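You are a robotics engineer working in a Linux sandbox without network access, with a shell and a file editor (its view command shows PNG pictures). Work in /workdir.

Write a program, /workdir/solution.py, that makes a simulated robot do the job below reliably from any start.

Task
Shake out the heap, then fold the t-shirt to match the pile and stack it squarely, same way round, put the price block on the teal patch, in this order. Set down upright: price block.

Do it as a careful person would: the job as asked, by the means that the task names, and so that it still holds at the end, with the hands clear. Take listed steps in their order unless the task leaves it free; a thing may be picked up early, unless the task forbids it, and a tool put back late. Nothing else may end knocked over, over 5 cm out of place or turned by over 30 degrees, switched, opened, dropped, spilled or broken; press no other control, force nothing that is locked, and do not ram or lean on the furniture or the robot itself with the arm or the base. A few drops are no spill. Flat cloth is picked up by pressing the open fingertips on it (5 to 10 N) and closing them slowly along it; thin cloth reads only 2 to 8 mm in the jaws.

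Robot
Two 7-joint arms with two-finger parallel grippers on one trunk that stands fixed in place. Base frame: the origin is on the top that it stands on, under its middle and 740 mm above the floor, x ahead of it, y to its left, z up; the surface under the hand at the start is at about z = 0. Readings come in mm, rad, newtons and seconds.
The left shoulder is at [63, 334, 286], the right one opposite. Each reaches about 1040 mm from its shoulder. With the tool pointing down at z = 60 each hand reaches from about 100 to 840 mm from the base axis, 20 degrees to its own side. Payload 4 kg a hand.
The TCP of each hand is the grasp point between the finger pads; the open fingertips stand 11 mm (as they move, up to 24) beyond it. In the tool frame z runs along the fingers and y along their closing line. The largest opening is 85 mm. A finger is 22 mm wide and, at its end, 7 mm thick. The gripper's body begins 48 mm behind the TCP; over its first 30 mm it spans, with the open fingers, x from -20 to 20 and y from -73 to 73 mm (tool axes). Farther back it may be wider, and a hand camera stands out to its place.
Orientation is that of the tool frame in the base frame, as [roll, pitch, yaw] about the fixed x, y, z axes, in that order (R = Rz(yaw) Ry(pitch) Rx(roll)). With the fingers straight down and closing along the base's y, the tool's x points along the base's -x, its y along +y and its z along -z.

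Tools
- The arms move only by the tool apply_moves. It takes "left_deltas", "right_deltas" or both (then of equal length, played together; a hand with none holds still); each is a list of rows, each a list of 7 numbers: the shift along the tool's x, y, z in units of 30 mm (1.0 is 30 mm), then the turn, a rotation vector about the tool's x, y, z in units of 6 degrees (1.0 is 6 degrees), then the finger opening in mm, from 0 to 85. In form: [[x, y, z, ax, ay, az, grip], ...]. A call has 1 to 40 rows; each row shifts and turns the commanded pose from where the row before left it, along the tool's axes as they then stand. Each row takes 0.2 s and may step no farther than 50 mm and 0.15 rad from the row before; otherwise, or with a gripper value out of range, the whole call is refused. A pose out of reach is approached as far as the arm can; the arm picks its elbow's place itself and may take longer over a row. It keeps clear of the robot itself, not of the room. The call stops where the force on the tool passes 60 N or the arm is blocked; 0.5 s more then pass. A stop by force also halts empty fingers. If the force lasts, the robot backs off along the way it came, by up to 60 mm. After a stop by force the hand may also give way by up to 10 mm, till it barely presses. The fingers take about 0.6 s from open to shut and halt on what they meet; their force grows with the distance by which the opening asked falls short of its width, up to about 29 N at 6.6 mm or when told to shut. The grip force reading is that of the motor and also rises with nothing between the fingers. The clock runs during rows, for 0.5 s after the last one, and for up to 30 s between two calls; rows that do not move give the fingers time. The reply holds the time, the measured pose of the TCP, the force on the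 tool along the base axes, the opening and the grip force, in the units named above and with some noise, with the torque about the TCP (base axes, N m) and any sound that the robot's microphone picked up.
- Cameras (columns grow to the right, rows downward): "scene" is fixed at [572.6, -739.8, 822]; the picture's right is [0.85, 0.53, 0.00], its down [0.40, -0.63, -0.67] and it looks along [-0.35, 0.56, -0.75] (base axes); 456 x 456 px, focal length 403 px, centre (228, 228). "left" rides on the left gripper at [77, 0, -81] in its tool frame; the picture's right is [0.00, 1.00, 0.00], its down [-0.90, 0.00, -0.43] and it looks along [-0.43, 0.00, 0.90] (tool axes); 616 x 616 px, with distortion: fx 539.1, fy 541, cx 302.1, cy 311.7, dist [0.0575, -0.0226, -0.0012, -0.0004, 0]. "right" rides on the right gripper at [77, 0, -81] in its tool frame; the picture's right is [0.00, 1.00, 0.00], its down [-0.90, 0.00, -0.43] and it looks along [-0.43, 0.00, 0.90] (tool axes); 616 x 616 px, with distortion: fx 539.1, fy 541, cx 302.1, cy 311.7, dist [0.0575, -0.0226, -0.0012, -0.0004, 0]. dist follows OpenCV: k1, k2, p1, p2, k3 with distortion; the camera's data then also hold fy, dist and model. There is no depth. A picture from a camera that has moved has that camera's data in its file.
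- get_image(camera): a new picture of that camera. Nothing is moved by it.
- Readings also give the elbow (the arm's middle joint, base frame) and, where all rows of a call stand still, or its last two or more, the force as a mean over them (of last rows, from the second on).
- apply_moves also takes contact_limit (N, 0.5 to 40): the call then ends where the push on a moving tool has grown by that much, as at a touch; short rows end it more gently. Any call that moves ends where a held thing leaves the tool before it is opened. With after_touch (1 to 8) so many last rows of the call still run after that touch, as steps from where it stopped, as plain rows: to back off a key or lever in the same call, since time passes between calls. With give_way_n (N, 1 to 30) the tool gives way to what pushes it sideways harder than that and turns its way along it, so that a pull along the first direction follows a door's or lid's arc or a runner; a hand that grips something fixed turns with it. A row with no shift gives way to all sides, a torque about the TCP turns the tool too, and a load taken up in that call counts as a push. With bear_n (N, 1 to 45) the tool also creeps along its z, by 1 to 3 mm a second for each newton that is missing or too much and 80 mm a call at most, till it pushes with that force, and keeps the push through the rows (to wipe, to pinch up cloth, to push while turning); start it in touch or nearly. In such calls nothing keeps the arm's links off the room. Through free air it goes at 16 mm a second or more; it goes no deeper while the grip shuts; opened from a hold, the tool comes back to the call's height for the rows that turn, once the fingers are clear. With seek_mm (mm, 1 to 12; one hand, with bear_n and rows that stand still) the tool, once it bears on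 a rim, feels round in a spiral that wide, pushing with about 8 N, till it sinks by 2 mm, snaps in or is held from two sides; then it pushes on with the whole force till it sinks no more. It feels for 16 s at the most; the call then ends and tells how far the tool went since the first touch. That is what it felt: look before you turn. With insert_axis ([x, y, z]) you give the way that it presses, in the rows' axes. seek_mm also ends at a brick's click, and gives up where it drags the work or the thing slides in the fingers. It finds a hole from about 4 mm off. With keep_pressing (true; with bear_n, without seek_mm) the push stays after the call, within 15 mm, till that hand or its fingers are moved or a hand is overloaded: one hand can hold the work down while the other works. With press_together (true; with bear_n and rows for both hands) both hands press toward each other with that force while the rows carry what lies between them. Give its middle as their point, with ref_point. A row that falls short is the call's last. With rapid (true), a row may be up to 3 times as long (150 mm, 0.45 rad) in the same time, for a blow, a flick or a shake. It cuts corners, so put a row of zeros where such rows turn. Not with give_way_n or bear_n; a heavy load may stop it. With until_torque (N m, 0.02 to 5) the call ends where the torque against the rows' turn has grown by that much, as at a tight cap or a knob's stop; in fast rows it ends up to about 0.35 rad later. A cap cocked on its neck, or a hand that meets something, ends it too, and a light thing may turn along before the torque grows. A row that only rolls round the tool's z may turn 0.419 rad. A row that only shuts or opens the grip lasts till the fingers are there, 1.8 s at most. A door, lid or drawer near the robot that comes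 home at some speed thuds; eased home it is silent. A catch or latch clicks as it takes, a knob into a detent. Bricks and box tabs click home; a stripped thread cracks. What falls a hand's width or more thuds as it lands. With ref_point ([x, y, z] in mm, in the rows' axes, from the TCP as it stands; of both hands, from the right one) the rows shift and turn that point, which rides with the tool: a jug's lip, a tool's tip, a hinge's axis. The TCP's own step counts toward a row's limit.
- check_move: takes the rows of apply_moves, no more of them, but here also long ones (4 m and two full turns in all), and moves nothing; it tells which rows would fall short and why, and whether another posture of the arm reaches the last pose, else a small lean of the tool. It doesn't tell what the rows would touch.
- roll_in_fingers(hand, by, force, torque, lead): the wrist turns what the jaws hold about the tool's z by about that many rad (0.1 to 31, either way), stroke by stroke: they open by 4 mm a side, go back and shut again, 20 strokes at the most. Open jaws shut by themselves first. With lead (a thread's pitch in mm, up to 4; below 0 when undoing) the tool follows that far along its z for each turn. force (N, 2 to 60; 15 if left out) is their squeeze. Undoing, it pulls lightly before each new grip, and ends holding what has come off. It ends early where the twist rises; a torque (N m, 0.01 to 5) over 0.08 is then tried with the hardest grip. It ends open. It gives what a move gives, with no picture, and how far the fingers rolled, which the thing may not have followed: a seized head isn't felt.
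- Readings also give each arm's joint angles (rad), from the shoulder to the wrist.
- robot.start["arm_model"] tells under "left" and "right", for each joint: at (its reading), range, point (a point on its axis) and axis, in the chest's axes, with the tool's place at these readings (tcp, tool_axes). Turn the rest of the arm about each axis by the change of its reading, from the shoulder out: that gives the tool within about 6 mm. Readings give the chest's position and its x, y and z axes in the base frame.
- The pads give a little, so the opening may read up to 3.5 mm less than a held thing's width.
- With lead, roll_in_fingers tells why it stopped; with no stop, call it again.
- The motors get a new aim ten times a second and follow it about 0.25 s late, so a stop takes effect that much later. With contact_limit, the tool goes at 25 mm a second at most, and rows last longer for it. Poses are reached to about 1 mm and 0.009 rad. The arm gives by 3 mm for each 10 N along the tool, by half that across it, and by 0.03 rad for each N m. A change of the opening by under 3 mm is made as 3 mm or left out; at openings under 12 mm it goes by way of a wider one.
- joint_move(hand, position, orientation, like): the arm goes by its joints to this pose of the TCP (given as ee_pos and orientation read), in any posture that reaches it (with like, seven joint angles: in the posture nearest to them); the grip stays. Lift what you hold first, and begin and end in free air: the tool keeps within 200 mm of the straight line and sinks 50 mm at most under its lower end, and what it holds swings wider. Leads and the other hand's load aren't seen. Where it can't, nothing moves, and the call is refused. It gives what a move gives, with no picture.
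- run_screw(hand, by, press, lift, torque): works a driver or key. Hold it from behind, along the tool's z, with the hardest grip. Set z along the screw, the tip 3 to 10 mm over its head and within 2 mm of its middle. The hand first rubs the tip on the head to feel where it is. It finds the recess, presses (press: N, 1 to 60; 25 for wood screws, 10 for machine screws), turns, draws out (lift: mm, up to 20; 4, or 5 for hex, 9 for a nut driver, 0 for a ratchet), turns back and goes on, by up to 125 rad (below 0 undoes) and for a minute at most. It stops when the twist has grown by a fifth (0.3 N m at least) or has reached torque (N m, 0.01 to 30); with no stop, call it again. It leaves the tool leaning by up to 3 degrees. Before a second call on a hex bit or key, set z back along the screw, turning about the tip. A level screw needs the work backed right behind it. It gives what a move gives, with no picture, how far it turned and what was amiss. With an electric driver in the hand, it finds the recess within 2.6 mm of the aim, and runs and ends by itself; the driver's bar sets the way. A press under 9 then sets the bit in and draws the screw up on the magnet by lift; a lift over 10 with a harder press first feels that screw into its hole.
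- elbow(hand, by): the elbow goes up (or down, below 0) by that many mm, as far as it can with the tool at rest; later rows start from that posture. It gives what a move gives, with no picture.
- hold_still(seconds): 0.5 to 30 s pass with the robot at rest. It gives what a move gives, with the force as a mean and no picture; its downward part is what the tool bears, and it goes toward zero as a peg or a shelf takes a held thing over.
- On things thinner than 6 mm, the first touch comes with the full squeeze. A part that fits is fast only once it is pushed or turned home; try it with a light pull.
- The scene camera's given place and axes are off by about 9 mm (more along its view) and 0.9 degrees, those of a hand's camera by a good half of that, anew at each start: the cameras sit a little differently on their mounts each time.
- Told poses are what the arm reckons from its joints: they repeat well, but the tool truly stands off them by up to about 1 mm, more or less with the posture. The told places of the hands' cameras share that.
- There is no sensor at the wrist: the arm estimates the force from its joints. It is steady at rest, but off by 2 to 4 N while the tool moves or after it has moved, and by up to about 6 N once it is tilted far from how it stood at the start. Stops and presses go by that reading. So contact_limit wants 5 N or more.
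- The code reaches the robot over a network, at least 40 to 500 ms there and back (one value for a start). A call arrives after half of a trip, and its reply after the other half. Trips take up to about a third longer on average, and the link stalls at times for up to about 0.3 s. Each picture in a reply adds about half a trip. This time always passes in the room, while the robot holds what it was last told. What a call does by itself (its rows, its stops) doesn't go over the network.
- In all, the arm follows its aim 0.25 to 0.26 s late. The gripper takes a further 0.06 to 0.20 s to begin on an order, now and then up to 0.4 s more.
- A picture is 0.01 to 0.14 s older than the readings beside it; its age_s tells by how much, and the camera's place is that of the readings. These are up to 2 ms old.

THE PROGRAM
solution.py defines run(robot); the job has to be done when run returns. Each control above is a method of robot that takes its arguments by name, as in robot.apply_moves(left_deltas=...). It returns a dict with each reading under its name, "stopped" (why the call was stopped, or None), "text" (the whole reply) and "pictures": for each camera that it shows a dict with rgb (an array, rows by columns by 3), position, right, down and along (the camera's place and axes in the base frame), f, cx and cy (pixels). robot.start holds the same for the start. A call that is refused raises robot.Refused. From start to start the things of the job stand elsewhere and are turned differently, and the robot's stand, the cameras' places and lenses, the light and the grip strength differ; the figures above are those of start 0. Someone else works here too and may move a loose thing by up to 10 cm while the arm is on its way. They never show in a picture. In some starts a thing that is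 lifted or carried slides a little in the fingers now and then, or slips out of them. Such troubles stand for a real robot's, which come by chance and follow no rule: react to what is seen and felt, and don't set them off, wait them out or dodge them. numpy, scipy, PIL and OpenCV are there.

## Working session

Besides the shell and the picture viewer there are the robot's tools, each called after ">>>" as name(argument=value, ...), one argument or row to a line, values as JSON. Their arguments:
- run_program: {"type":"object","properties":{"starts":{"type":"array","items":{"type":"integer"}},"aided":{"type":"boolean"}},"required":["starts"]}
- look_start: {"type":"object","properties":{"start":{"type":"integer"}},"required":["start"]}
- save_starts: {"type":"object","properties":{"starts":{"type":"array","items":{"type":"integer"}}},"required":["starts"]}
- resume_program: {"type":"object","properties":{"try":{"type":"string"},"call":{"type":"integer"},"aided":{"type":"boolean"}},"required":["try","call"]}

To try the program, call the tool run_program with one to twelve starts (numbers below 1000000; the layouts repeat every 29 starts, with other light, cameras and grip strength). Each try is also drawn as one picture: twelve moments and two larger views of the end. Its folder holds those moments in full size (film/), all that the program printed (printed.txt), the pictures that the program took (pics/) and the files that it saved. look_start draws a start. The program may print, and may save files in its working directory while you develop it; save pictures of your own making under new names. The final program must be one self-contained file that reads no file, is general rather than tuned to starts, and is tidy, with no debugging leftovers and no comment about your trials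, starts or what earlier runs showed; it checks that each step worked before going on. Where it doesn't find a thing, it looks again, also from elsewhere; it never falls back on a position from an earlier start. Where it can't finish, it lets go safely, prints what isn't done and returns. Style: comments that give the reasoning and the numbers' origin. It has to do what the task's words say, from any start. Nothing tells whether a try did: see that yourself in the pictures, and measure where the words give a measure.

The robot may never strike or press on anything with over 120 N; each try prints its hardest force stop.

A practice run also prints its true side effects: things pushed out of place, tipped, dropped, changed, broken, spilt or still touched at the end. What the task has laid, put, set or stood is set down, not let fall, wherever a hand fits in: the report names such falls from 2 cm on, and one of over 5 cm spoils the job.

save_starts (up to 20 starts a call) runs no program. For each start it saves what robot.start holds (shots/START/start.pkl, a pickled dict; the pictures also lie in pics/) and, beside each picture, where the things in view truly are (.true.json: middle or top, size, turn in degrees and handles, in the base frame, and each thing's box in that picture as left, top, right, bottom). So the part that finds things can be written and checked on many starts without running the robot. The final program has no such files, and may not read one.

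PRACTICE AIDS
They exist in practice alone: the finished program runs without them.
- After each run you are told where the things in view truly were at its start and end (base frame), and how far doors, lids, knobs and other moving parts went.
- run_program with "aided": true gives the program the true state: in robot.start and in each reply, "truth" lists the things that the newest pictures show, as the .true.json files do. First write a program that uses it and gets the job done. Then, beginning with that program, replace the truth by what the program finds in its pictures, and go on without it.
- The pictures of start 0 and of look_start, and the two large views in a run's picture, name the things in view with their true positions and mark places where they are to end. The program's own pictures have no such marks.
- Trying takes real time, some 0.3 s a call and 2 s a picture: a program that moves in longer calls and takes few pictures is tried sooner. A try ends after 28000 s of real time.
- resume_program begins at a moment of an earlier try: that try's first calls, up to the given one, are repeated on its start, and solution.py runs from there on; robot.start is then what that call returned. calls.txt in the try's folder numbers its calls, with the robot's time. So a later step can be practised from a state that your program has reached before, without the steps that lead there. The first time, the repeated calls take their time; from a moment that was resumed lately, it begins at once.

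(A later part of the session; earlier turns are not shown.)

```bash
cd /workdir; cat dev/p0_head.py dev/p1_motion.py dev/p2_vision.py
```

```text
"""Shake out a t-shirt, fold it like those on the pile, stack it, and set the price block."""
import functools
import itertools

import cv2
import numpy as np
from scipy import ndimage, optimize
from scipy.spatial.transform import Rotation

# The t-shirt as it lies flat (mm). Lengths are mm and angles degrees throughout.
BODY_WIDTH, BODY_LENGTH = 320.0, 415.0


# ---------------------------------------------------------------------------
# Moving the hands
#
# A pose is [x, y, z, yaw, lean_x, lean_y]. At yaw 0 the fingers close along y
# and the hand's camera is on the robot's side. The lean is the horizontal
# direction toward which the fingers point, times their angle from straight down.
# ---------------------------------------------------------------------------

HANDS = ("left", "right")
OTHER = {"left": "right", "right": "left"}
SHOULDER = {"left": np.array([60.0, 330, 286]), "right": np.array([60.0, -330, 286])}
UPPER_ARM, FOREARM, WRIST_TO_TCP = 421.0, 314.0, 310.0  # from robot.start["arm_model"]
TIP = 24.0  # nearly shut fingertips stand this far beyond the TCP
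CAMERA_PLACE = np.array([77.0, 0, -81])
CAMERA_LOOK = np.array([-0.267, 0, 0.964])  # 10 degrees above the picture's middle, clear of the fingers
LEANS = np.array([(a, b) for a in range(-81, 82, 3) for b in range(-81, 82, 3) if np.hypot(a, b) <= 81], float)
# Balls that enclose wrist, gripper, cameras and lastly the fingers: x, y, z in the tool frame, and radius.
HAND_BALLS = np.array([(0, 0, -300, 48), (0, 0, -245, 48), (0, 0, -190, 48), (0, 0, -140, 46), (0, 0, -95, 43),
                       (0, 40, -55, 26), (0, -40, -55, 26), (78, 0, -88, 29), (55, 0, -165, 46),
                       (0, 16, -5, 20), (0, -16, -5, 20)], float)
# The post and the arms' feet: x, y, radius and height.
PILLARS = np.array([(0, 0, 35, 2000), (60, 330, 50, 360), (60, -330, 50, 360)], float)


class Trouble(Exception):
    """A step did not go as planned; things have to be looked at afresh."""


class Hopeless(Exception):
    """Trying again is of no use."""


def unit(v):
    v = np.asarray(v, float)
    return v / max(np.linalg.norm(v), 1e-9)


def heading(degrees):
    return np.array([np.cos(np.radians(degrees)), np.sin(np.radians(degrees))])


def bearing(v):
    return float(np.degrees(np.arctan2(v[1], v[0])))


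def left_of(v):
    return np.array([-v[1], v[0]])


def shifted(pose, x=0.0, y=0.0, z=0.0):
    return np.array(pose, float) + [x, y, z, 0, 0, 0]


def tool_axes(yaw, leans):
    """The tool's axes as columns, for one lean or for many."""
    leans, (c, s) = np.radians(leans), heading(yaw)
    tilt = Rotation.from_rotvec(np.stack([leans[..., 1], -leans[..., 0], 0 * leans[..., 0]], -1))
    return tilt.as_matrix() @ np.array([[-c, -s, 0], [-s, c, 0], [0, 0, -1]])


def pointing(leans):
    """The fingers' direction, for one lean or for many."""
    leans = np.radians(leans)
    angle = np.linalg.norm(leans, axis=-1, keepdims=True)
    return np.concatenate([leans * np.sinc(angle / np.pi), -np.cos(angle)], -1)


def arm_angles(wrist):
    """How steeply upper arm and forearm rise (rad) with the elbow up, for a wrist seen from the shoulder."""
    span = np.linalg.norm(wrist, axis=-1)
    rise = np.arcsin(wrist[..., 2] / span)

    def corner(near, far):
        return np.arccos(np.clip((span ** 2 + near ** 2 - far ** 2) / (2 * span * near), -1, 1))

    return rise + corner(UPPER_ARM, FOREARM), rise - corner(FOREARM, UPPER_ARM)


def arm_balls(hand, pose):
    """Balls (x, y, z, radius) that enclose the whole arm."""
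    shoulder, wrist = SHOULDER[hand], pose[:3] - WRIST_TO_TCP * pointing(pose[4:])
    upper, _ = arm_angles(wrist - shoulder)
    elbow = shoulder + UPPER_ARM * np.r_[unit((wrist - shoulder)[:2]) * np.cos(upper), np.sin(upper)]
    links = np.vstack([np.linspace(shoulder, elbow, 8), np.linspace(elbow, wrist, 6)])
    return np.vstack([np.c_[links, np.full(len(links), 56.0)],
                      np.c_[pose[:3] + HAND_BALLS[:, :3] @ tool_axes(pose[3], pose[4:]).T, HAND_BALLS[:, 3]]])


def room_between(a, b):
    return (np.linalg.norm(a[:, None, :3] - b[:, :3], axis=-1) - a[:, None, 3] - b[:, 3]).min()


def gap(poses):
    return room_between(*(arm_balls(hand, poses[hand]) for hand in HANDS))


def best_together(choices, room=25.0):
    """Of each hand's (cost, pose) choices, the cheapest that leave room between the arms."""
    choices = {hand: sorted(found, key=lambda choice: choice[0])[:150] for hand, found in choices.items()}
    if len(choices) == 1:
        return {hand: found[0][1] for hand, found in choices.items()}
    left, right = choices["left"], choices["right"]
    balls = functools.cache(lambda hand, i: arm_balls(hand, choices[hand][i][1]))
    costs = np.add.outer([cost for cost, _ in left], [cost for cost, _ in right])
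    for i, j in zip(*np.unravel_index(np.argsort(costs, axis=None), costs.shape)):
        if room_between(balls("left", i), balls("right", j)) > room:
            return {"left": left[i][1], "right": right[j][1]}
    raise Trouble("the hands cannot come that close together")


class Arms:
    """Finds poses that the arms can take, turns way points into rows and plays them."""

    def __init__(self, robot):
        self.robot = robot
        self.forward = np.array([1.0, 0])  # across the table, away from the wall behind it
        self.pose, self.grip, self.reading = {}, {}, robot.start
        for hand in HANDS:
            width = robot.start[hand + "_gripper_width"]
            self.grip[hand] = float(min(round(width), 85)) if width > 25 else 0.0
        self._take(robot.start)
        self.rows, self.end = [], dict(self.pose)

    def _take(self, reply):
        self.reading = reply
        for hand in HANDS:
            axes = Rotation.from_euler("xyz", reply[hand + "_orientation"]).as_matrix()
            lean = unit(axes[:2, 2]) * np.degrees(np.arccos(np.clip(-axes[2, 2], -1, 1)))
            yaw = -bearing((tool_axes(0, lean).T @ axes)[:2, 0])
            # The last joint stops where the camera faces the shoulder, so yaws run from -50 to 310.
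            self.pose[hand] = np.array([*reply[hand + "_ee_pos"], (yaw + 50) % 360 - 50, *lean])

    def width(self, hand):
        return self.reading[hand + "_gripper_width"]

    # ----- poses

    def strain(self, hand, places, yaw, leans):
        """By how much (roughly mm) each pose lies outside the arm's easy range, elbow up."""
        axes = tool_axes(yaw, leans)
        fingers = axes[..., 2]
        wrist = places - WRIST_TO_TCP * fingers - SHOULDER[hand]
        span, out = np.linalg.norm(wrist, axis=-1), np.linalg.norm(wrist[..., :2], axis=-1) + 1e-6
        upper, fore = arm_angles(wrist)
        along = (wrist * fingers)[..., :2].sum(-1) / out * np.cos(fore) + fingers[..., 2] * np.sin(fore)
        bend = np.degrees(np.arccos(np.clip(along, -1, 1)))
        roll = yaw - 180 - np.degrees(np.arctan2(wrist[..., 1], wrist[..., 0]))
        # The elbow's range allows a span of 243 to 735 mm; the wrist bends by 117 degrees and rolls by
        # 175. With the upper arm upright two shoulder joints line up, and the elbow drifts sideways.
        over = [span - 712, 258 - span, 4 * (bend - 110), 2 * (np.abs(roll) - 150), 2 * (np.degrees(upper) - 78)]
        # Walls may stand right behind the arms' feet and to the left of them.
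        balls = places[..., None, :] + HAND_BALLS[:, :3] @ np.swapaxes(axes, -1, -2)
        radii = HAND_BALLS[:, 3]
        for outward, room in ((-self.forward, 35), (left_of(self.forward), 95)):
            over.append((balls[..., :2] @ outward + radii).max(-1) - (PILLARS[:, :2] @ outward).max() - room)
        for x, y, radius, height in PILLARS:
            beside = np.hypot(balls[..., 0] - x, balls[..., 1] - y) - radius
            over.append(22 + (radii - np.maximum(beside, balls[..., 2] - height)).max(-1))
        over.append(4 + (radii - balls[..., 2])[..., :-2].max(-1))
        return np.maximum(over, 0).sum(0)

    def within_reach(self, hand, pose):
        """The pose with its lean changed as little as the arm needs."""
        pose = np.array(pose, float)
        if self.strain(hand, pose[:3], pose[3], pose[4:]) > 3:
            cost = 3 * self.strain(hand, pose[:3], pose[3], LEANS) + np.linalg.norm(LEANS - pose[4:], axis=1)
            pose[4:] = LEANS[np.argmin(cost)]
        return pose

    def view_pose(self, hand, target, distance, yaw, other):
        """A pose from which the hand's camera looks at the target as steeply as the arm allows,
        clear of the other hand's pose; from less far, if need be."""
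        axes = tool_axes(yaw, LEANS)
        look, found = axes @ CAMERA_LOOK, []
        slant = np.degrees(np.arccos(np.clip(-look[:, 2], -1, 1)))
        for nearer in (0, 30, 60, 100):
            places = target - (distance - nearer) * look - axes @ CAMERA_PLACE
            easy = (self.strain(hand, places, yaw, LEANS) < 3) & (places[:, 2] > 140) & (slant < 55)
            found += [(slant[i] + nearer / 6, np.array([*places[i], yaw, *LEANS[i]])) for i in np.flatnonzero(easy)]
        other = arm_balls(OTHER[hand], other)
        for _, pose in sorted(found, key=lambda choice: choice[0]):
            if room_between(arm_balls(hand, pose), other) > 60:
                return pose
        raise Trouble(f"the {hand} camera cannot get there")

    def tip_poses(self, hand, point, yaw, leans, count):
        """The few cheapest (cost, pose) that put the fingertips at the point."""
        places = point - TIP * pointing(leans)
        sizes = np.linalg.norm(leans, axis=1)
        places[:, 2] += 11 * np.sin(np.radians(sizes))  # a leaning finger, 22 mm wide, touches with a corner
        cost = (5 * self.strain(hand, places, yaw, leans) + sizes
                + 0.4 * np.linalg.norm(leans - self.end[hand][4:], axis=1))
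        return [(cost[i], np.array([*places[i], yaw, *leans[i]])) for i in np.argsort(cost)[:count]]

    def pinch_poses(self, hand, point, closing, strictness):
        """Choices for closing along a line. The tool may lean only about that line, or one fingertip
        would stay in the air; where that won't do, the line is turned."""
        found = []
        for yaw in range(60, 261, 8):
            off_line = abs((yaw - bearing(closing)) % 180 - 90)
            found += [(cost + strictness * off_line + 0.15 * abs(yaw - 135), pose) for cost, pose in
                      self.tip_poses(hand, point, yaw, np.arange(-48.0, 49, 4)[:, None] * heading(yaw), 10)]
        return found

    # ----- moves

    def to(self, goals, grip=None, step=48.0, turn=8.0, exact=False):
        """Queue a straight move; a row takes 0.2 s and may go 50 mm and 8.6 degrees.
        Unless exact, the tools lean on the way as the arms need."""
        grip = {} if grip is None else {hand: grip for hand in goals}

        def eased(poses):
            return poses if exact else {hand: self.within_reach(hand, pose) for hand, pose in poses.items()}

        def between(a, b):
            count = max([1] + [int(np.ceil(max(np.linalg.norm(b[h][:3] - a[h][:3]) / step,
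                                               np.linalg.norm(b[h][3:] - a[h][3:]) / turn))) for h in b])
            return [{h: a[h] + (b[h] - a[h]) * i / count for h in b} for i in range(1, count + 1)]

        rows, last = [], dict(self.end)
        for station in between(last, eased(goals)) if goals else ():
            for poses in between(last, eased(station)):
                if gap({**last, **poses}) < min(5, gap(last) - 1):
                    raise Trouble("the arms would meet")
                last = {**last, **poses}
                rows.append((last, grip, set(goals)))
        self.rows, self.end = self.rows + rows, last
        return self

    def fingers(self, hands, *openings):
        """Queue one row for each opening, with the hands at rest."""
        for opening in openings:
            self.rows.append((self.end, {hand: opening for hand in hands}, set(hands)))
        return self

    def forget(self):
        self.rows, self.end = [], dict(self.pose)

    def play(self, guarded=False, **options):
        """Run what is queued. Unless guarded, a stop or a pose not reached is trouble."""
        rows, calls = self.rows, int(np.ceil(len(self.rows) / 40))
        try:
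            for k in range(calls):
                part = rows[k * len(rows) // calls:(k + 1) * len(rows) // calls]
                hands = set().union(*(row[2] for row in part))
                stopped = self._call(part, hands, options)["stopped"]
                if stopped and (not guarded or "left the tool" in stopped):
                    raise Trouble(stopped)
                if stopped:
                    break
                for hand in hands:
                    if not guarded and np.linalg.norm(self.pose[hand][:3] - part[-1][0][hand][:3]) > 20:
                        raise Trouble(f"the {hand} hand fell short")
        finally:
            self.forget()

    def _call(self, part, hands, options):
        deltas, most = {}, 3 if options.get("rapid") else 1
        for hand in hands:
            pose, deltas[hand] = self.pose[hand], []
            place, axes = pose[:3], tool_axes(pose[3], pose[4:])
            for poses, grip, _ in part:
                pose, self.grip[hand] = poses[hand], float(grip.get(hand, self.grip[hand]))
                # Capped at a row's limits, in case the hand stands a little off the plan.
                shift = axes.T @ (pose[:3] - place)
                shift *= min(1, 49.5 * most / max(np.linalg.norm(shift), 1e-9))
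                turn = Rotation.from_matrix(axes.T @ tool_axes(pose[3], pose[4:])).as_rotvec()
                turn *= min(1, 0.148 * most / max(np.linalg.norm(turn), 1e-9))
                place, axes = place + axes @ shift, axes @ Rotation.from_rotvec(turn).as_matrix()
                deltas[hand].append([*(shift / 30).tolist(), *(np.degrees(turn) / 6).tolist(), self.grip[hand]])
        self._take(self.robot.apply_moves(**{hand + "_deltas": d for hand, d in deltas.items()}, **options))
        return self.reading

    def swing(self, hand, pose):
        """Go by the joints, into the plain elbow-up posture that the rows are planned for."""
        pose, side = self.within_reach(hand, pose), 1 if hand == "right" else -1
        azimuth = bearing(pose[:3] - WRIST_TO_TCP * pointing(pose[4:]) - SHOULDER[hand])
        like = np.radians([side * azimuth, 25, 0, 75, 0, 75, side * (pose[3] - azimuth - 180)])
        angles = Rotation.from_matrix(tool_axes(pose[3], pose[4:])).as_euler("xyz")
        try:
            self._take(self.robot.joint_move(hand=hand, position=pose[:3].tolist(),
                                             orientation=angles.tolist(), like=like.tolist()))
        except self.robot.Refused as refusal:
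            raise Trouble(f"the {hand} arm cannot swing: {refusal}") from None
        finally:
            self.forget()

    def raise_elbows(self):
        """Over many moves an elbow sinks sideways, toward a wall or the other arm."""
        for hand in HANDS:
            wrist = self.pose[hand][:3] - WRIST_TO_TCP * pointing(self.pose[hand][4:]) - SHOULDER[hand]
            elbow = np.array(self.reading[hand + "_elbow"]) - SHOULDER[hand]
            sunk = UPPER_ARM * np.sin(arm_angles(wrist)[0]) - elbow[2]
            if abs(elbow[:2] @ left_of(unit(wrist[:2]))) > 45 and sunk > 10:
                self._take(self.robot.elbow(hand=hand, by=float(sunk)))
        self.forget()


# ---------------------------------------------------------------------------
# Seeing
#
# Pictures are redrawn as maps of a level plane: rows run along x, columns along y.
# ---------------------------------------------------------------------------

CELL = 2.0
MAP_CORNER, MAP_SHAPE = np.array([-160.0, -1060.0]), (560, 860)
MAP_XY = MAP_CORNER + CELL * np.moveaxis(np.indices(MAP_SHAPE), 0, -1)


def project(picture, points):
    offset = np.asarray(points, float) - picture["position"]
    depth = np.maximum(offset @ picture["along"], 1e-3)
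    x, y = offset @ picture["right"] / depth, offset @ picture["down"] / depth
    k1, k2, p1, p2, _ = picture.get("dist", (0, 0, 0, 0, 0))
    r2 = np.minimum(x * x + y * y, 1.2)  # the lens model only holds within the picture
    gain = 1 + k1 * r2 + k2 * r2 * r2
    x, y = (x * gain + 2 * p1 * x * y + p2 * (r2 + 2 * x * x),
            y * gain + p1 * (r2 + 2 * y * y) + 2 * p2 * x * y)
    return np.stack([picture["cx"] + picture["f"] * x,
                     picture["cy"] + picture.get("fy", picture["f"]) * y], -1)


def disc(radius):
    size = 2 * int(round(radius / CELL)) + 1
    return cv2.getStructuringElement(cv2.MORPH_ELLIPSE, (size, size))


def morph(mask, operation, radius):
    return cv2.morphologyEx(mask.astype(np.uint8), operation, disc(radius)) > 0


def distance_to(mask):
    return np.minimum(cv2.distanceTransform((~mask).astype(np.uint8), cv2.DIST_L2, 5), 1000) * CELL


def grown(mask, radius):
    return distance_to(mask) <= radius


def blobs(mask, least_area):
    """The connected parts of at least that many square mm, the largest first."""
    count, labels, stats, _ = cv2.connectedComponentsWithStats(mask.astype(np.uint8))
    order = 1 + np.argsort(-stats[1:count, cv2.CC_STAT_AREA])
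    return [labels == i for i in order if stats[i, cv2.CC_STAT_AREA] * CELL ** 2 >= least_area]


def area(mask):
    return np.count_nonzero(mask) * CELL ** 2


def middle(mask):
    return MAP_XY[mask].mean(0)


def outline(mask):
    contours, _ = cv2.findContours(mask.astype(np.uint8), cv2.RETR_EXTERNAL, cv2.CHAIN_APPROX_NONE)
    return MAP_CORNER + CELL * max(contours, key=len)[:, 0, ::-1]


def polygon(corners):
    mask = np.zeros(MAP_SHAPE, np.uint8)
    cv2.fillPoly(mask, [np.round((np.asarray(corners) - MAP_CORNER) / CELL)[:, ::-1].astype(np.int32)], 1)
    return mask > 0


def value_at(layer, points):
    index = np.round((np.asarray(points) - MAP_CORNER) / CELL).astype(int)
    return layer[np.clip(index[..., 0], 0, MAP_SHAPE[0] - 1), np.clip(index[..., 1], 0, MAP_SHAPE[1] - 1)]


class View:
    """One picture as a map at a height, with its colours told apart.

    Colours are the logarithms of red/green and green/blue, less those of the grey table in the
    same camera, which takes out light and colour cast. In these terms the shirts are
    (0.15, 0.65), the floor (0.2, 0.22), the board (0.31, 0.25), the price block (0.27, 0.4),
    kraft card (0.2, 0.42) and teal (-0.64, 0)."""

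    def __init__(self, picture, grey=None, height=4.0):
        self.picture, self.height = picture, height
        pixels = project(picture, np.dstack([MAP_XY, np.full(MAP_SHAPE, height)])).astype(np.float32)
        rgb = picture["rgb"].astype(np.float32)
        clear = np.ones(rgb.shape[:2], np.uint8)
        if "dist" in picture:  # the hand's own fingers are the dark parts low in the picture
            dark = rgb.max(2) < 0.55 * np.percentile(rgb[..., 1], 70)
            dark[:int(0.57 * len(dark))] = False
            dark = cv2.morphologyEx(dark.astype(np.uint8), cv2.MORPH_OPEN, np.ones((7, 7), np.uint8))
            _, labels = cv2.connectedComponents(dark)
            for label in set(labels[-1]) - {0}:
                hull = cv2.convexHull(cv2.findNonZero((labels == label).astype(np.uint8)))
                cv2.fillPoly(clear, [hull], 0)
            clear = cv2.erode(clear, np.ones((9, 9), np.uint8))
        self.seen = cv2.remap(clear, pixels[..., 0], pixels[..., 1], cv2.INTER_NEAREST) > 0
        self.rgb = cv2.remap(cv2.GaussianBlur(rgb, (0, 0), 0.7), pixels[..., 0], pixels[..., 1], cv2.INTER_LINEAR)
        logs = np.log(self.rgb + 4)
        colour = logs[..., :2] - logs[..., 1:]
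        self.light = logs[..., 1]
        self.grey = self._table_colour(colour) if grey is None else grey
        red, yellow = np.moveaxis(colour - self.grey, -1, 0)
        self.table = self.seen & (np.hypot(red, yellow) < 0.11) & (self.rgb[..., 1] > 55)
        self.yellow = self.seen & (yellow > 0.3) & (yellow - 1.5 * red > 0.23) & (red > -0.2)
        self.teal = self.seen & (red < -0.3) & (self.rgb[..., 1] > 45)
        self.orange = self.seen & ~self.yellow & (red > 0.13) & (yellow > 0.28)

    def _table_colour(self, colour):
        """The commonest pale colour within reach in front of the robot."""
        near = self.seen & (MAP_XY[..., 0] > 110) & (MAP_XY[..., 0] < 520) & (np.abs(MAP_XY[..., 1] + 100) < 600)
        pale = colour[near & (np.abs(colour - 0.1) < 0.25).all(-1) & (self.rgb[..., 1] > 70)]
        if len(pale) < 500:
            raise Trouble("the table is not in the picture")
        grey = np.median(pale, 0)
        for radius in (0.2, 0.1, 0.06):
            close = np.linalg.norm(pale - grey, axis=1) < radius
            grey = np.median(pale[close], 0) if close.any() else grey
        return grey

    def whole(self, shape):
        """Whether no part of the shape is cut off by the picture's edge or a finger."""
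        return area(grown(shape, 5) & ~self.seen) < 40

    def creases(self):
        """Narrow shadows a quarter darker than the cloth beside them; a mere ripple is paler."""
        return cv2.morphologyEx(cv2.GaussianBlur(self.light, (0, 0), 1), cv2.MORPH_BLACKHAT, disc(14)) > 0.25

    def covered_by(self, corners, top):
        """The part of the map that a thing with this ground plan and height hides."""
        camera = self.picture["position"]
        raised = camera[:2] + (corners - camera[:2]) * (camera[2] - self.height) / (camera[2] - top)
        return polygon(cv2.convexHull(np.vstack([corners, raised]).astype(np.float32))[:, 0])

    def garments(self, leave_out=False):
        """Yellow things the size of a shirt, with their prints filled in."""
        cloth = morph(self.yellow & np.logical_not(leave_out), cv2.MORPH_OPEN, 2)
        printed = self.teal & grown(cloth, 25)
        found = []
        for part in blobs(morph(cloth, cv2.MORPH_CLOSE, 2), 4000):
            hull = polygon(cv2.convexHull(outline(part).astype(np.float32))[:, 0])
            part = morph(part | (printed & hull), cv2.MORPH_CLOSE, 4)
            found.append(ndimage.binary_fill_holes(part))
        return found


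def find_hem(shape, light):
    """The two hem corners if the hem lies out in the open: a straight edge of the body's width,
    with straight sides square to it. Its stitching tells it from a fold."""
    points = outline(shape)
    corners = cv2.approxPolyDP(points.astype(np.float32), 9, True)[:, 0]
    inside = cv2.distanceTransform(shape.astype(np.uint8), cv2.DIST_L2, 5) * CELL
    outside = cv2.distanceTransform((~shape).astype(np.uint8), cv2.DIST_L2, 5) * CELL
    off_edge = np.maximum(inside, outside) - CELL
    best = None
    for a, b in itertools.permutations(corners, 2):
        length, along = np.linalg.norm(b - a), unit(b - a)
        inward = left_of(along)
        if not 0.84 * BODY_WIDTH < length < 1.06 * BODY_WIDTH or (middle(shape) - a) @ inward < 70:
            continue
        hem = a + np.linspace(0.03, 0.97, 40)[:, None] * (b - a)
        misfit = [value_at(off_edge, hem).max()]
        for corner in (a, b):
            misfit.append(min(value_at(off_edge, corner + np.linspace(10, 110, 12)[:, None]
                                       * heading(bearing(inward) + skew)).max() for skew in range(-15, 16, 5)))
        if misfit[0] > 16 or max(misfit[1:]) > 12:
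            continue
        cost = sum(misfit) + 0.1 * abs(length - BODY_WIDTH) - 250 * stitching(inside, light, hem, inward)
        if best is None or cost < best[0]:
            best = cost, a, b
    return None if best is None else (best[1].astype(float), best[2].astype(float))


def stitching(inside, light, edge, inward):
    """How much darker than its surroundings the darkest line 10 to 24 mm within an edge is."""
    patch = edge[4:-4, None] + np.arange(-12.0, 50, CELL)[None, :, None] * inward
    patch = np.repeat(patch, 5, 0) + np.tile(np.arange(-2, 3)[:, None, None] * CELL * left_of(inward), (len(patch), 1, 1))
    depth, shade = value_at(inside, patch), value_at(light, patch)
    profile = np.array([np.median(shade[np.abs(depth - d) <= 1]) if (np.abs(depth - d) <= 1).any() else np.nan
                        for d in range(6, 32, 2)])
    return float(np.nan_to_num(np.nanmedian(profile) - np.nanmin(profile[2:10])))


def tip_of(shape, direction_score, inset=16.0):
    """Where to pinch the end of the cloth that scores highest, and the line across it."""
    points = outline(shape)
    end = points[np.argmax(direction_score(points))]
    distance = np.linalg.norm(MAP_XY - end, axis=-1)
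    outward = unit(end - middle(shape & (distance < 60)))
    near = shape & (distance < 1.7 * inset)
    return middle(near), left_of(outward)
```

```bash
cd /workdir; cat dev/p2b_things.py
```

```text
def rectangle(shape):
    """Middle, direction of the long side, length and width."""
    centre, (a, b), angle = cv2.minAreaRect(outline(shape).astype(np.float32))
    return np.array(centre), heading(angle if a >= b else angle + 90), max(a, b), min(a, b)


def box(centre, along, length, width):
    return np.array([centre + i * length / 2 * along + j * width / 2 * left_of(along)
                     for i, j in ((1, 1), (-1, 1), (-1, -1), (1, -1))])


def find_pile(view):
    """Middle, direction from the collar to the fold, length and width of the top shirt."""
    for shape in view.garments():
        centre, along, length, width = rectangle(shape)
        printed = shape & view.teal
        if (view.whole(shape) and 190 < length < 265 and 150 < width < 215
                and area(shape) > 0.87 * length * width and area(printed) > 1000):
            # The chest print lies in the half away from the collar.
            return centre, along * np.sign((middle(printed) - centre) @ along), length, width
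    return None


def find_print(view, shape):
    """Where the teal part of the chest print lies, and the way from there to its brown part."""
    teal = morph(shape & view.teal, cv2.MORPH_OPEN, 2)
    brown = shape & ~view.yellow & ~grown(teal, 5) & grown(teal, 75) & (distance_to(~shape) > 5)
    for part in blobs(morph(brown, cv2.MORPH_OPEN, 2), 300):
        return middle(teal), bearing(middle(part) - middle(teal))
    return None


def find_patch(view):
    """Middle and long direction of the one teal thing that is a plain rectangle."""
    for shape in blobs(morph(view.teal, cv2.MORPH_OPEN, 2), 2500):
        _, along, length, width = rectangle(shape)
        if view.whole(shape) and 65 < length < 95 and 40 < width < 62 and area(shape) > 0.88 * length * width:
            return middle(shape), along
    return None


def find_block(view):
    """Middle and long direction of the block's top, 50 x 26 mm; from aside a flank shows too."""
    for shape in blobs(morph(view.orange, cv2.MORPH_OPEN, 4), 800):
        centre, along, length, width = rectangle(shape)
        around = grown(shape, 10) & ~shape
        if (view.whole(shape) and 42 < length < 72 and 19 < width < 46
                and area(shape) > 0.75 * length * width and area(around & view.yellow) < 0.5 * area(around)):
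            return centre, along
    return None


def remounted(picture, error):
    """The picture with its camera shifted and turned, in its own axes, by the mount's error."""
    axes = np.column_stack([picture[name] for name in ("right", "down", "along")])
    right, down, along = (axes @ Rotation.from_rotvec(np.radians(error[3:])).as_matrix()).T
    return {**picture, "position": picture["position"] + axes @ error[:3],
            "right": right, "down": down, "along": along}


def mount_error(sightings, height):
    """The error that makes all sightings of one point agree, given (picture, apparent place)."""
    def misfit(error):
        places = []
        for picture, place in sightings:
            true, ray = remounted(picture, error), np.array([*place, height]) - picture["position"]
            ray = sum(true[name] * (ray @ picture[name]) for name in ("right", "down", "along"))
            places.append((true["position"] + ray * (height - true["position"][2]) / ray[2])[:2])
        # A sighting is good to about 1 mm; mounts are off by about 6 mm and half a degree.
        return np.r_[(places - np.mean(places, 0)).ravel(), error[:3] / 6, error[3:] / 0.5]

    return optimize.least_squares(misfit, np.zeros(6), loss="soft_l1", f_scale=2).x


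def furthest(shape, direction, among=lambda points: True):
    """The point of the outline that lies furthest in a direction."""
    points = outline(shape)
    return points[np.argmax(np.where(among(points), points @ direction, -np.inf))]


class Body:
    """The spread shirt's own axes: up from the middle of the hem, and across to the left."""

    def __init__(self, shape, a, b):
        self.shape, self.width = shape, 0.0
        self.origin, self.up = (a + b) / 2, unit(left_of(b - a))
        for _ in range(2):  # the hem's corners may be curled, so go by the straight sides
            up, across = self.own(outline(shape)).T
            side, hem = (up > 50) & (up < 220) & (np.abs(across) > 100), (up < 50) & (np.abs(across) < 110)
            if min((side & (across > 0)).sum(), (side & (across < 0)).sum(), hem.sum()) < 30:
                break
            slope, left, right = np.linalg.lstsq(np.c_[up, across > 0, across < 0][side], across[side], rcond=None)[0]
            self.origin, self.width = self.place(np.median(up[hem]), (left + right) / 2), left - right
            self.up = unit(self.up + slope * left_of(self.up))
        up, across = self.own(outline(shape)).T
        self.length = up[np.abs(across) < 100].max(initial=0)

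    def own(self, points):
        return (points - self.origin) @ np.array([self.up, left_of(self.up)]).T

    def place(self, up, across):
        return self.origin + up * self.up + across * left_of(self.up)

    def corner(self, shape, side):
        """The hem's corner on the left (1) or right (-1)."""
        return furthest(shape, side * left_of(self.up) - self.up, lambda points: self.own(points)[:, 0] < 130)

    def is_whole(self):
        return (0.8 < self.width / BODY_WIDTH < 1.1 and self.length > 0.87 * BODY_LENGTH
                and area(self.shape) > 0.75 * BODY_WIDTH * BODY_LENGTH)

    def lies_open(self, view):
        """Square to the robot, face down, at its full size and without a pleat."""
        up, across = np.moveaxis(self.own(MAP_XY), -1, 0)
        back = self.shape & (up > 40) & (up < 385) & (np.abs(across) < 105)  # clear of all seams
        return (self.up[0] > 0.97 and self.width > 0.945 * BODY_WIDTH and self.length > 0.98 * BODY_LENGTH
                and area(self.shape) > 0.93 * BODY_WIDTH * BODY_LENGTH and area(self.shape & view.teal) < 600
                and area(back & view.creases()) < 200)
```

```bash
cd /workdir; cat dev/p3_job.py
```

```text
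# ---------------------------------------------------------------------------
# The job
# ---------------------------------------------------------------------------

PILE_TOP, BOARD_TOP, BLOCK_TOP = 46.0, 6.0, 34.0
PILE_RIM = 38.0  # the height at which the pile's top shirt is widest
PINCH_OPENING, PINCH_FORCE = 36.0, 7.0
LEAST_CLOTH = 0.8  # empty jaws read 0, a pinch of cloth 2 mm or more
CLEAR = 125.0  # a TCP this high keeps the fingertips above the heap, the pile and the block
# Where the left camera looks for a thing that is not where it was first sought.
LOOKOUTS = [(350, 80), (450, -50), (450, 230), (250, 250), (250, -50), (250, 420)]
# The same for the loose shirt, as steps ahead of the pile and to its left.
SHIRT_LOOKOUTS = [(-50, -620), (50, -380), (150, -650), (-200, -620), (-150, -300), (100, -150)]


class Job:
    def __init__(self, robot):
        self.robot, self.arms = robot, Arms(robot)
        self.grey, self.mount = {}, {hand: np.zeros(6) for hand in HANDS}
        self.pile = self.pile_print = self.spot = self.edge = self.shirt_at = None
        self.on_pile = False  # whether the shirt was last brought to the pile

    # ----- looking

    def rest(self, hand):
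        """Where a hand waits: the left one ahead of its shoulder, the right one beyond the work."""
        forward = self.arms.forward
        if hand == "left":
            return np.array([*(SHOULDER[hand][:2] + 370 * forward), 330, 150 + bearing(forward), 0, 0])
        place = SHOULDER[hand][:2] + 370 * forward if self.spot is None else self.spot + [230, -330]
        return np.array([*place, 330, 150, 0, 0])

    def travel(self, goals, opening=85.0):
        """Move empty hands through free air: together if they can, else one after the other."""
        arms = self.arms
        arms.to({h: shifted(arms.end[h], z=CLEAR - arms.end[h][2]) for h in goals if arms.end[h][2] < CLEAR - 10})
        try:
            arms.to(goals, opening).play()
        except Trouble:
            for hand, pose in goals.items():
                try:
                    arms.to({hand: pose}, opening).play()
                except Trouble:
                    arms.swing(hand, pose)
        arms.raise_elbows()

    def look(self, hand, target, distance=620.0, height=4.0, yaw=None):
        """Look down at the target, with the other hand out of the way."""
        yaw = {"left": 130.0, "right": 165.0}[hand] if yaw is None else yaw
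        aside = self.arms.within_reach(OTHER[hand], self.rest(OTHER[hand]))
        self.travel({OTHER[hand]: aside,
                     hand: self.arms.view_pose(hand, np.array([*target, height]), distance, yaw, aside)})
        return self.snap(hand, height)

    def snap(self, hand, height):
        picture = self.robot.get_image(camera=hand)["pictures"][hand]
        view = View(remounted(picture, self.mount[hand]), self.grey.get(hand), height)
        self.grey.setdefault(hand, view.grey)
        return view

    def seek(self, finder, what, height, first, distance):
        for target in [first] + LOOKOUTS:
            try:
                found = finder(self.look("left", target, distance, height))
            except Trouble:
                continue
            if found is not None:
                return found
        raise Trouble(f"the {what} is not to be seen")

    def loose_cloth(self, view):
        return view.garments(view.covered_by(self.around_pile(13), PILE_TOP + 4))

    def around_pile(self, margin):
        centre, along, length, width = self.pile
        return box(centre, along, length + 2 * margin, width + 2 * margin)

    def find_shirt(self, distance=660.0):
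        """The loose shirt's shape, from a picture that shows all of it if there is such a one."""
        centre, along = self.pile[:2]
        targets = [self.shirt_at] + [centre + a * along + b * left_of(along) for a, b in SHIRT_LOOKOUTS]
        best, closer_looks = None, 0
        while targets:
            target = targets.pop(0)
            try:
                view = self.look("right", target + [0.09 * distance, 0], distance)  # the picture ends sooner ahead
            except Trouble:
                continue
            shapes = self.loose_cloth(view)
            if shapes:
                best, cells = (shapes[0], view), MAP_XY[shapes[0]]
                self.shirt_at = (cells.min(0) + cells.max(0)) / 2
                off_aim = np.linalg.norm(self.shirt_at - target)
                if off_aim < (130 if view.whole(shapes[0]) else 25) or closer_looks == 2:
                    break
                targets, closer_looks = [self.shirt_at], closer_looks + 1
        if best is None:
            raise Trouble("the shirt is not to be seen")
        return best

    # ----- getting to know the table

    def survey(self):
        """The arms start in all sorts of postures, and the pile tells how the table stands."""
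        arms = self.arms
        arms.swing("left", arms.view_pose("left", np.array([*LOOKOUTS[0], 0]), 620, 130, arms.pose["right"]))
        pile = find_pile(self.snap("left", PILE_RIM))
        if pile is not None:
            arms.forward = pile[1]
        arms.swing("right", self.rest("right"))
        patch, _ = self.seek(find_patch, "teal patch", BOARD_TOP, LOOKOUTS[0] if pile is None else pile[0], 620)
        self.calibrate("left", patch)
        self.pile = self.seek(find_pile, "pile", PILE_RIM, patch - 130 * arms.forward, 480)
        arms.forward = self.pile[1]
        self.calibrate("right", patch)
        self.choose_spot()

    def calibrate(self, hand, patch):
        """Sight the patch from near and far, from two sides and in several parts of the picture."""
        sightings = []
        for yaw, distance, aside in ((110, 560, 150), (110, 560, -150), (110, 300, 0),
                                     (230, 300, 0), (230, 560, -150), (230, 560, 150)):
            try:
                view = self.look(hand, patch + aside * heading(yaw + 90), distance, BOARD_TOP, yaw)
            except Trouble:
                continue
            found = find_patch(view)
            if found:
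                sightings.append((view.picture, found[0]))
        if len(sightings) >= 3:
            self.mount[hand] = mount_error(sightings, BOARD_TOP)

    def choose_spot(self):
        """Find where the spread shirt fits, its hem toward the robot and near to both arms."""
        free, seen = np.zeros(MAP_SHAPE, bool), np.zeros(MAP_SHAPE, bool)
        centre, along = self.pile[:2]
        for step in (250, 560):
            self.shirt_at = centre + 50 * along - step * left_of(along)
            view = self.look("right", self.shirt_at, 660)
            free, seen = free | view.table, seen | view.seen
            for shape in self.loose_cloth(view)[:1]:
                free, self.shirt_at = free | grown(shape, 8), middle(shape)
        free = morph(free, cv2.MORPH_CLOSE, 6)
        # Lying on the board or the pile is worse than overhanging the table's edge.
        near_pile = grown(polygon(self.around_pile(0)), 125)
        total = cv2.integral(np.where(free, 0, np.where(seen, 1, 0.2)) * np.where(near_pile, 4, 1)) * CELL ** 2
        best = None
        for x, y in itertools.product(range(136, 400, 4), range(-560, -40, 4)):
            corners = np.array([[x - 10, y - 270], [x + BODY_LENGTH - 10, y + 270]])
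            (i0, j0), (i1, j1) = ((corners - MAP_CORNER) / CELL).astype(int)
            cost = (total[i1, j1] - total[i0, j1] - total[i1, j0] + total[i0, j0]) / 100 + 0.4 * (abs(x - 230) - y)
            if best is None or cost < best[0]:
                best = cost, np.array([x, y], float)
        self.spot = best[1]
        ahead, lanes = self.spot[0] + np.arange(200.0, 500, CELL), self.spot[1] + np.arange(-150.0, 151, 30)
        self.edge = ahead[0] + CELL * np.median(value_at(free, np.stack(np.meshgrid(ahead, lanes), -1)).sum(1))

    # ----- handling cloth

    def pinch(self, grips, strictness=0.25, height=0.0, opening=PINCH_OPENING):
        """Press the open fingertips on the cloth and close them slowly along it.
        A grip is a point and the line along which to close, which matters little at a tip."""
        arms = self.arms
        poses = best_together({hand: arms.pinch_poses(hand, np.array([*point, height]), closing, strictness)
                               for hand, (point, closing) in grips.items()})
        aside = {hand: self.rest(hand) for hand in HANDS if hand not in grips}
        above = {hand: shifted(pose, z=CLEAR - TIP) for hand, pose in poses.items()}
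        self.travel({**aside, **dict(sorted(above.items(), reverse=True))}, opening)
        arms.to(above, opening, exact=True)
        arms.to({h: shifted(pose, z=4) for h, pose in poses.items()}, step=30, exact=True).play()
        arms.fingers(poses, *np.linspace(opening, 0, int(round(opening / 12)) + 1), 0)
        arms.play(guarded=True, bear_n=PINCH_FORCE)

    def pinch_edge(self, grips, inward, strictness, height=0.0):
        """A hand that misses tries again farther in. Returns the grips that held."""
        for _ in range(3):
            self.pinch(grips, strictness, height)
            missed = [hand for hand in grips if self.arms.width(hand) < LEAST_CLOTH]
            if not missed:
                return grips
            self.release(grips)
            grips = {hand: (point + inward * (hand in missed), closing) for hand, (point, closing) in grips.items()}
        raise Trouble("the fingers get no hold of the cloth")

    def check_hold(self, hands):
        for hand in hands:
            if self.arms.width(hand) < LEAST_CLOTH:
                raise Trouble(f"the {hand} hand holds no cloth")

    def held_at(self, hand):
        pose = self.arms.end[hand]
        return pose[:3] + TIP * pointing(pose[4:])

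    def carry(self, points, z, step=48.0):
        """Queue a move that brings each hand's fingertips to its point, at this height.
        Two hands turn with the line between them."""
        arms, both = self.arms, len(points) == 2
        start = {hand: self.held_at(hand) for hand in points}
        way = {hand: np.array([*point, z]) - start[hand] for hand, point in points.items()}
        legs = int(max(np.linalg.norm(leg) for leg in way.values()) // (3 * step)) + 1
        for leg in range(1, legs + 1):
            tips, turn = {hand: start[hand] + way[hand] * leg / legs for hand in points}, 0.0
            if both:
                turn = bearing(tips["left"] - tips["right"]) - bearing(self.held_at("left") - self.held_at("right"))
            yaws = {hand: np.clip(arms.end[hand][3] + (turn + 180) % 360 - 180, 55, 290) for hand in points}
            leans = LEANS[(LEANS % 6 == 0).all(1)] if both else LEANS
            choices = {hand: arms.tip_poses(hand, tips[hand], yaws[hand], leans, 150) for hand in points}
            try:
                arms.to(best_together(choices), step=step, exact=both)
            except Trouble:  # the arms come closer on the way than at its end
                arms.to(best_together(choices, 50), step=step, exact=both)

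    def release(self, hands, wipe=None):
        """Let go and lift the hands. Given a way to wipe, the fingers first lay the pinched edge flat;
        they then open only once they are up, or a finger would poke into the hem."""
        arms = self.arms
        if wipe is not None:
            arms.fingers(hands, 14, 14, 14)
            self.carry({hand: self.held_at(hand)[:2] + wipe for hand in hands},
                       min(self.held_at(hand)[2] for hand in hands), 12)
            arms.play(guarded=True)  # next to an arm's foot the wipe may have to end early
        if wipe is None or min(arms.grip[hand] for hand in hands) < 14:
            arms.fingers(hands, 15, PINCH_OPENING, PINCH_OPENING)
        arms.to({hand: shifted(arms.end[hand], z=30) for hand in hands}, step=15, exact=True)
        if wipe is not None:
            arms.fingers(hands, 50, 50, 50)
        self.carry({hand: self.held_at(hand)[:2] for hand in hands}, max(self.held_at(hand)[2] for hand in hands) + 70)
        arms.play()

    def shake(self, hands):
        """Toward the robot and back, since the arms are near the end of their reach."""
        arms = self.arms
        rest = {hand: arms.end[hand] for hand in hands}
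        for swing in (-80, 0) * 3:
            arms.to({hand: shifted(pose, x=swing) for hand, pose in rest.items()}, step=140, turn=20, exact=True)
        arms.play(guarded=True, rapid=True)
        self.check_hold(hands)

    def let_go(self):
        """Lay whatever is still held on the bare table, open the hands and lift them."""
        arms = self.arms
        arms.forget()
        holding = [hand for hand in HANDS if arms.grip[hand] == 0 and arms.width(hand) >= LEAST_CLOTH]
        for hand in HANDS:
            if hand not in holding and (arms.pose[hand][2] < CLEAR - 10 or arms.grip[hand] == 0):
                self.try_to(self.release, [hand])
        if holding and max(self.held_at(hand)[2] for hand in holding) > 30:
            self.try_to(self.lay_down, holding)
        if holding:
            self.try_to(self.release, holding)

    def try_to(self, step, *arguments):
        try:
            step(*arguments)
        except Trouble:
            self.arms.forget()

    def lay_down(self, holding):
        self.on_pile, self.shirt_at = False, self.spot + [200, 0]
        places = np.array([self.held_at(hand) for hand in holding])
        lanes = places[:, 1] - places[:, 1].mean() + self.spot[1] + 100 * (holding == ["left"])
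        z = max(places[:, 2].max(), 330)
        self.travel({hand: self.rest(hand) for hand in HANDS if hand not in holding})
        self.carry({hand: place[:2] for hand, place in zip(holding, places)}, z)
        for ahead, z in ((290, z), (60, 8)):
            self.carry({hand: np.array([self.spot[0] + ahead, y]) for hand, y in zip(holding, lanes)}, z)
        self.arms.play()

    # ----- shaking out

    def shake_out(self):
        """Bring the shirt to lie open, face down, with its hem toward the robot.

        Hung from one tip, the shirt's lowest point is the tip diagonally opposite. Held by these two
        and drawn over the table, it shows a third. Held by two neighbouring tips it shows the hem,
        and by the hem's corners it is spread out."""
        held, by_tips, by_hem = [], 0, 0
        for _ in range(20):
            try:
                if self.on_pile:
                    held, by_tips = self.take_off_pile(), 1
                shape, view = self.find_shirt()
                body = self.find_body(shape, view, held)
                by_tips, by_hem = (by_tips + 1, 0) if body is None else (0, by_hem + 1)
                if body is not None and body.lies_open(view):
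                    return body, view
                if body is not None and by_hem < 5:  # a tuck caught in the pinches would stay for ever
                    held = self.spread_body(body, area(shape & view.teal) > 600)
                elif body is not None or not held or by_tips > 6:
                    held, by_tips, by_hem = self.hang_from(self.heap_tip()), 1, 0
                else:
                    held = self.spread(*self.next_tips(shape, held, crosswise=by_tips % 2 == 1))
            except Trouble:
                self.let_go()
                held = []
        raise Hopeless("the shirt would not lie open")

    @staticmethod
    def find_body(shape, view, held):
        hem = find_hem(shape, view.light)
        if hem is not None and Body(shape, *hem).width < 1.1 * BODY_WIDTH:
            return Body(shape, *hem)
        if len(held) == 2 and abs(np.linalg.norm(held[0] - held[1]) - 0.87 * BODY_WIDTH) < 45:
            body = Body(shape, *held)  # a rolled hem is hard to see, but the hands have just laid it
            return body if body.is_whole() else None
        return None

    def spread_body(self, body, face_up):
        """Take the hem's corners so that the shirt comes to lie face down."""
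        shape = body.shape
        # With the hem far and the shoulders flopped over the print, one can only try.
        face_up = face_up or (body.up[0] < -0.5 and not body.is_whole())
        sides = (-1, 1) if face_up else (1, -1)
        grips = [(body.corner(shape, side) + 10 * body.up - 17 * side * left_of(body.up), body.up) for side in sides]
        if grips[0][0][1] > grips[1][0][1] - 120:
            return self.spread(*grips, hem=True)
        # The arms would cross. Held by one side first, the shirt comes to lie sideways.
        outward = sides[1] * left_of(body.up)
        sleeve = tip_of(shape, lambda p: np.where(body.own(p)[:, 0] > 200, p @ (outward + 0.3 * body.up), -np.inf))
        return self.spread(grips[1], sleeve)

    def heap_tip(self):
        """The tip that stands out most, on the side toward the pile. Raised folds seem to shift
        between two views, and so drop out of what the views have in common."""
        toward = unit(self.pile[0] - self.shirt_at)
        aside = self.look("right", self.shirt_at + 130 * toward, 660)
        shape, _ = self.find_shirt(480)
        for other in self.loose_cloth(aside)[:1]:
            common = blobs(shape & (other | ~aside.seen), 0.7 * area(shape))
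            shape = common[0] if common else shape
        off_core = np.minimum(distance_to(morph(shape, cv2.MORPH_OPEN, 45)), 200)
        by_pile = grown(polygon(self.around_pile(0)), 70)  # no room there for the hand
        return tip_of(shape, lambda p: value_at(off_core, p) + 0.8 * p @ toward - 1000 * value_at(by_pile, p))

    @staticmethod
    def next_tips(shape, held, crosswise):
        """The grips for the left and the right hand, given the one or two points last held."""
        left = tip_of(shape, lambda p: p[:, 1] - 0.5 * np.abs(p[:, 0] - held[0][0]))
        if len(held) == 1:
            return left, tip_of(shape, lambda p: np.linalg.norm(p - held[0], axis=1))
        right = tip_of(shape, lambda p: -p[:, 1] - 0.5 * np.abs(p[:, 0] - held[1][0]))
        x, y = (held[0] + held[1]) / 2
        far_left, far_right = (tip_of(shape, lambda p: p[:, 0] + side * 0.6 * p[:, 1]) for side in (1, -1))
        if not crosswise and min(far_left[0][0], far_right[0][0]) > x + 180 and far_left[0][1] - far_right[0][1] > 190:
            return far_left, far_right
        far = tip_of(shape, lambda p: p[:, 0] + 0.35 * np.abs(p[:, 1] - y))
        if far[0][1] < y:
            return (left, far) if crosswise else (far, right)
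        return (far, right) if crosswise else (left, far)

    def hang_from(self, grip):
        self.pinch({"right": grip})
        self.check_hold(["right"])
        return self.lay_out()

    def take_off_pile(self):
        """Held beside the collar, the packet falls open."""
        centre, along = self.pile[:2]
        self.on_pile, self.shirt_at = False, self.spot + [200, 0]
        self.pinch_edge({"right": (centre - 75 * along - 50 * left_of(along), along)}, 50 * along, 0.25, PILE_TOP + 30)
        self.on_pile = True
        # Up first, so as not to drag the pile along, then in a curve well ahead of the right shoulder.
        for place, z in ((centre - 60 * left_of(along), PILE_TOP + 200), (centre + 70 * along - 140 * left_of(along), 470),
                         (self.spot + [340, 100], 500), (self.spot + [340, -100], 500)):
            self.carry({"right": place}, z)
        self.arms.play()
        self.on_pile = False
        return self.lay_out()

    def lay_out(self):
        """Shake the shirt by the one tip that is held and lay it out to the left, that tip first."""
        end, held = self.spot + [190, 220], self.held_at("right")
        start = end - [0, 560]
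        self.carry({"right": 0.7 * held[:2] + 0.3 * start}, max(held[2], 180))
        self.carry({"right": start + [40, 0]}, 520)
        self.arms.play()
        self.shake(["right"])
        for back, z in ((330, 240), (120, 60), (0, 5)):
            self.carry({"right": end - [0, back]}, z)
        self.release(["right"])
        self.shirt_at = self.spot + [190, 0]
        return [end]

    def spread(self, left, right, hem=False):
        """Shake the shirt between both hands and draw it over the table's edge toward the robot,
        which smooths it."""
        self.pinch({"left": left, "right": right}, 0.8 if hem else 0.25)
        self.check_hold(HANDS)
        centre, half = (left[0] + right[0]) / 2, (left[0] - right[0]) / 2
        half *= 1 - (1 if hem else 6) / np.linalg.norm(half)  # pinches across a tip take up some cloth
        self.carry({"left": centre + half, "right": centre - half}, 100)

        def line(x):
            return {hand: np.array([x, self.spot[1] + side * np.linalg.norm(half)]) for hand, side in zip(HANDS, (1, -1))}

        x = self.spot[0] + 26
        far = min(self.edge, x + 470)
        self.carry(line(far - 100), 435)
        self.arms.play()
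        self.shake(HANDS)
        if far == self.edge:
            way = (far + 60, 425), (far + 60, 110), (far - 60, 40), (x + 50, 25), (x, 5)
        else:
            way = (far - 10, 430), (far - 230, 150), (x + 60, 35), (x, 5)
        for ahead, z in way:
            self.carry(line(ahead), z)
        self.release(HANDS, np.array([-38.0, 0]) if hem else None)
        self.shirt_at = self.spot + [210, 0]
        return list(line(x).values())
```

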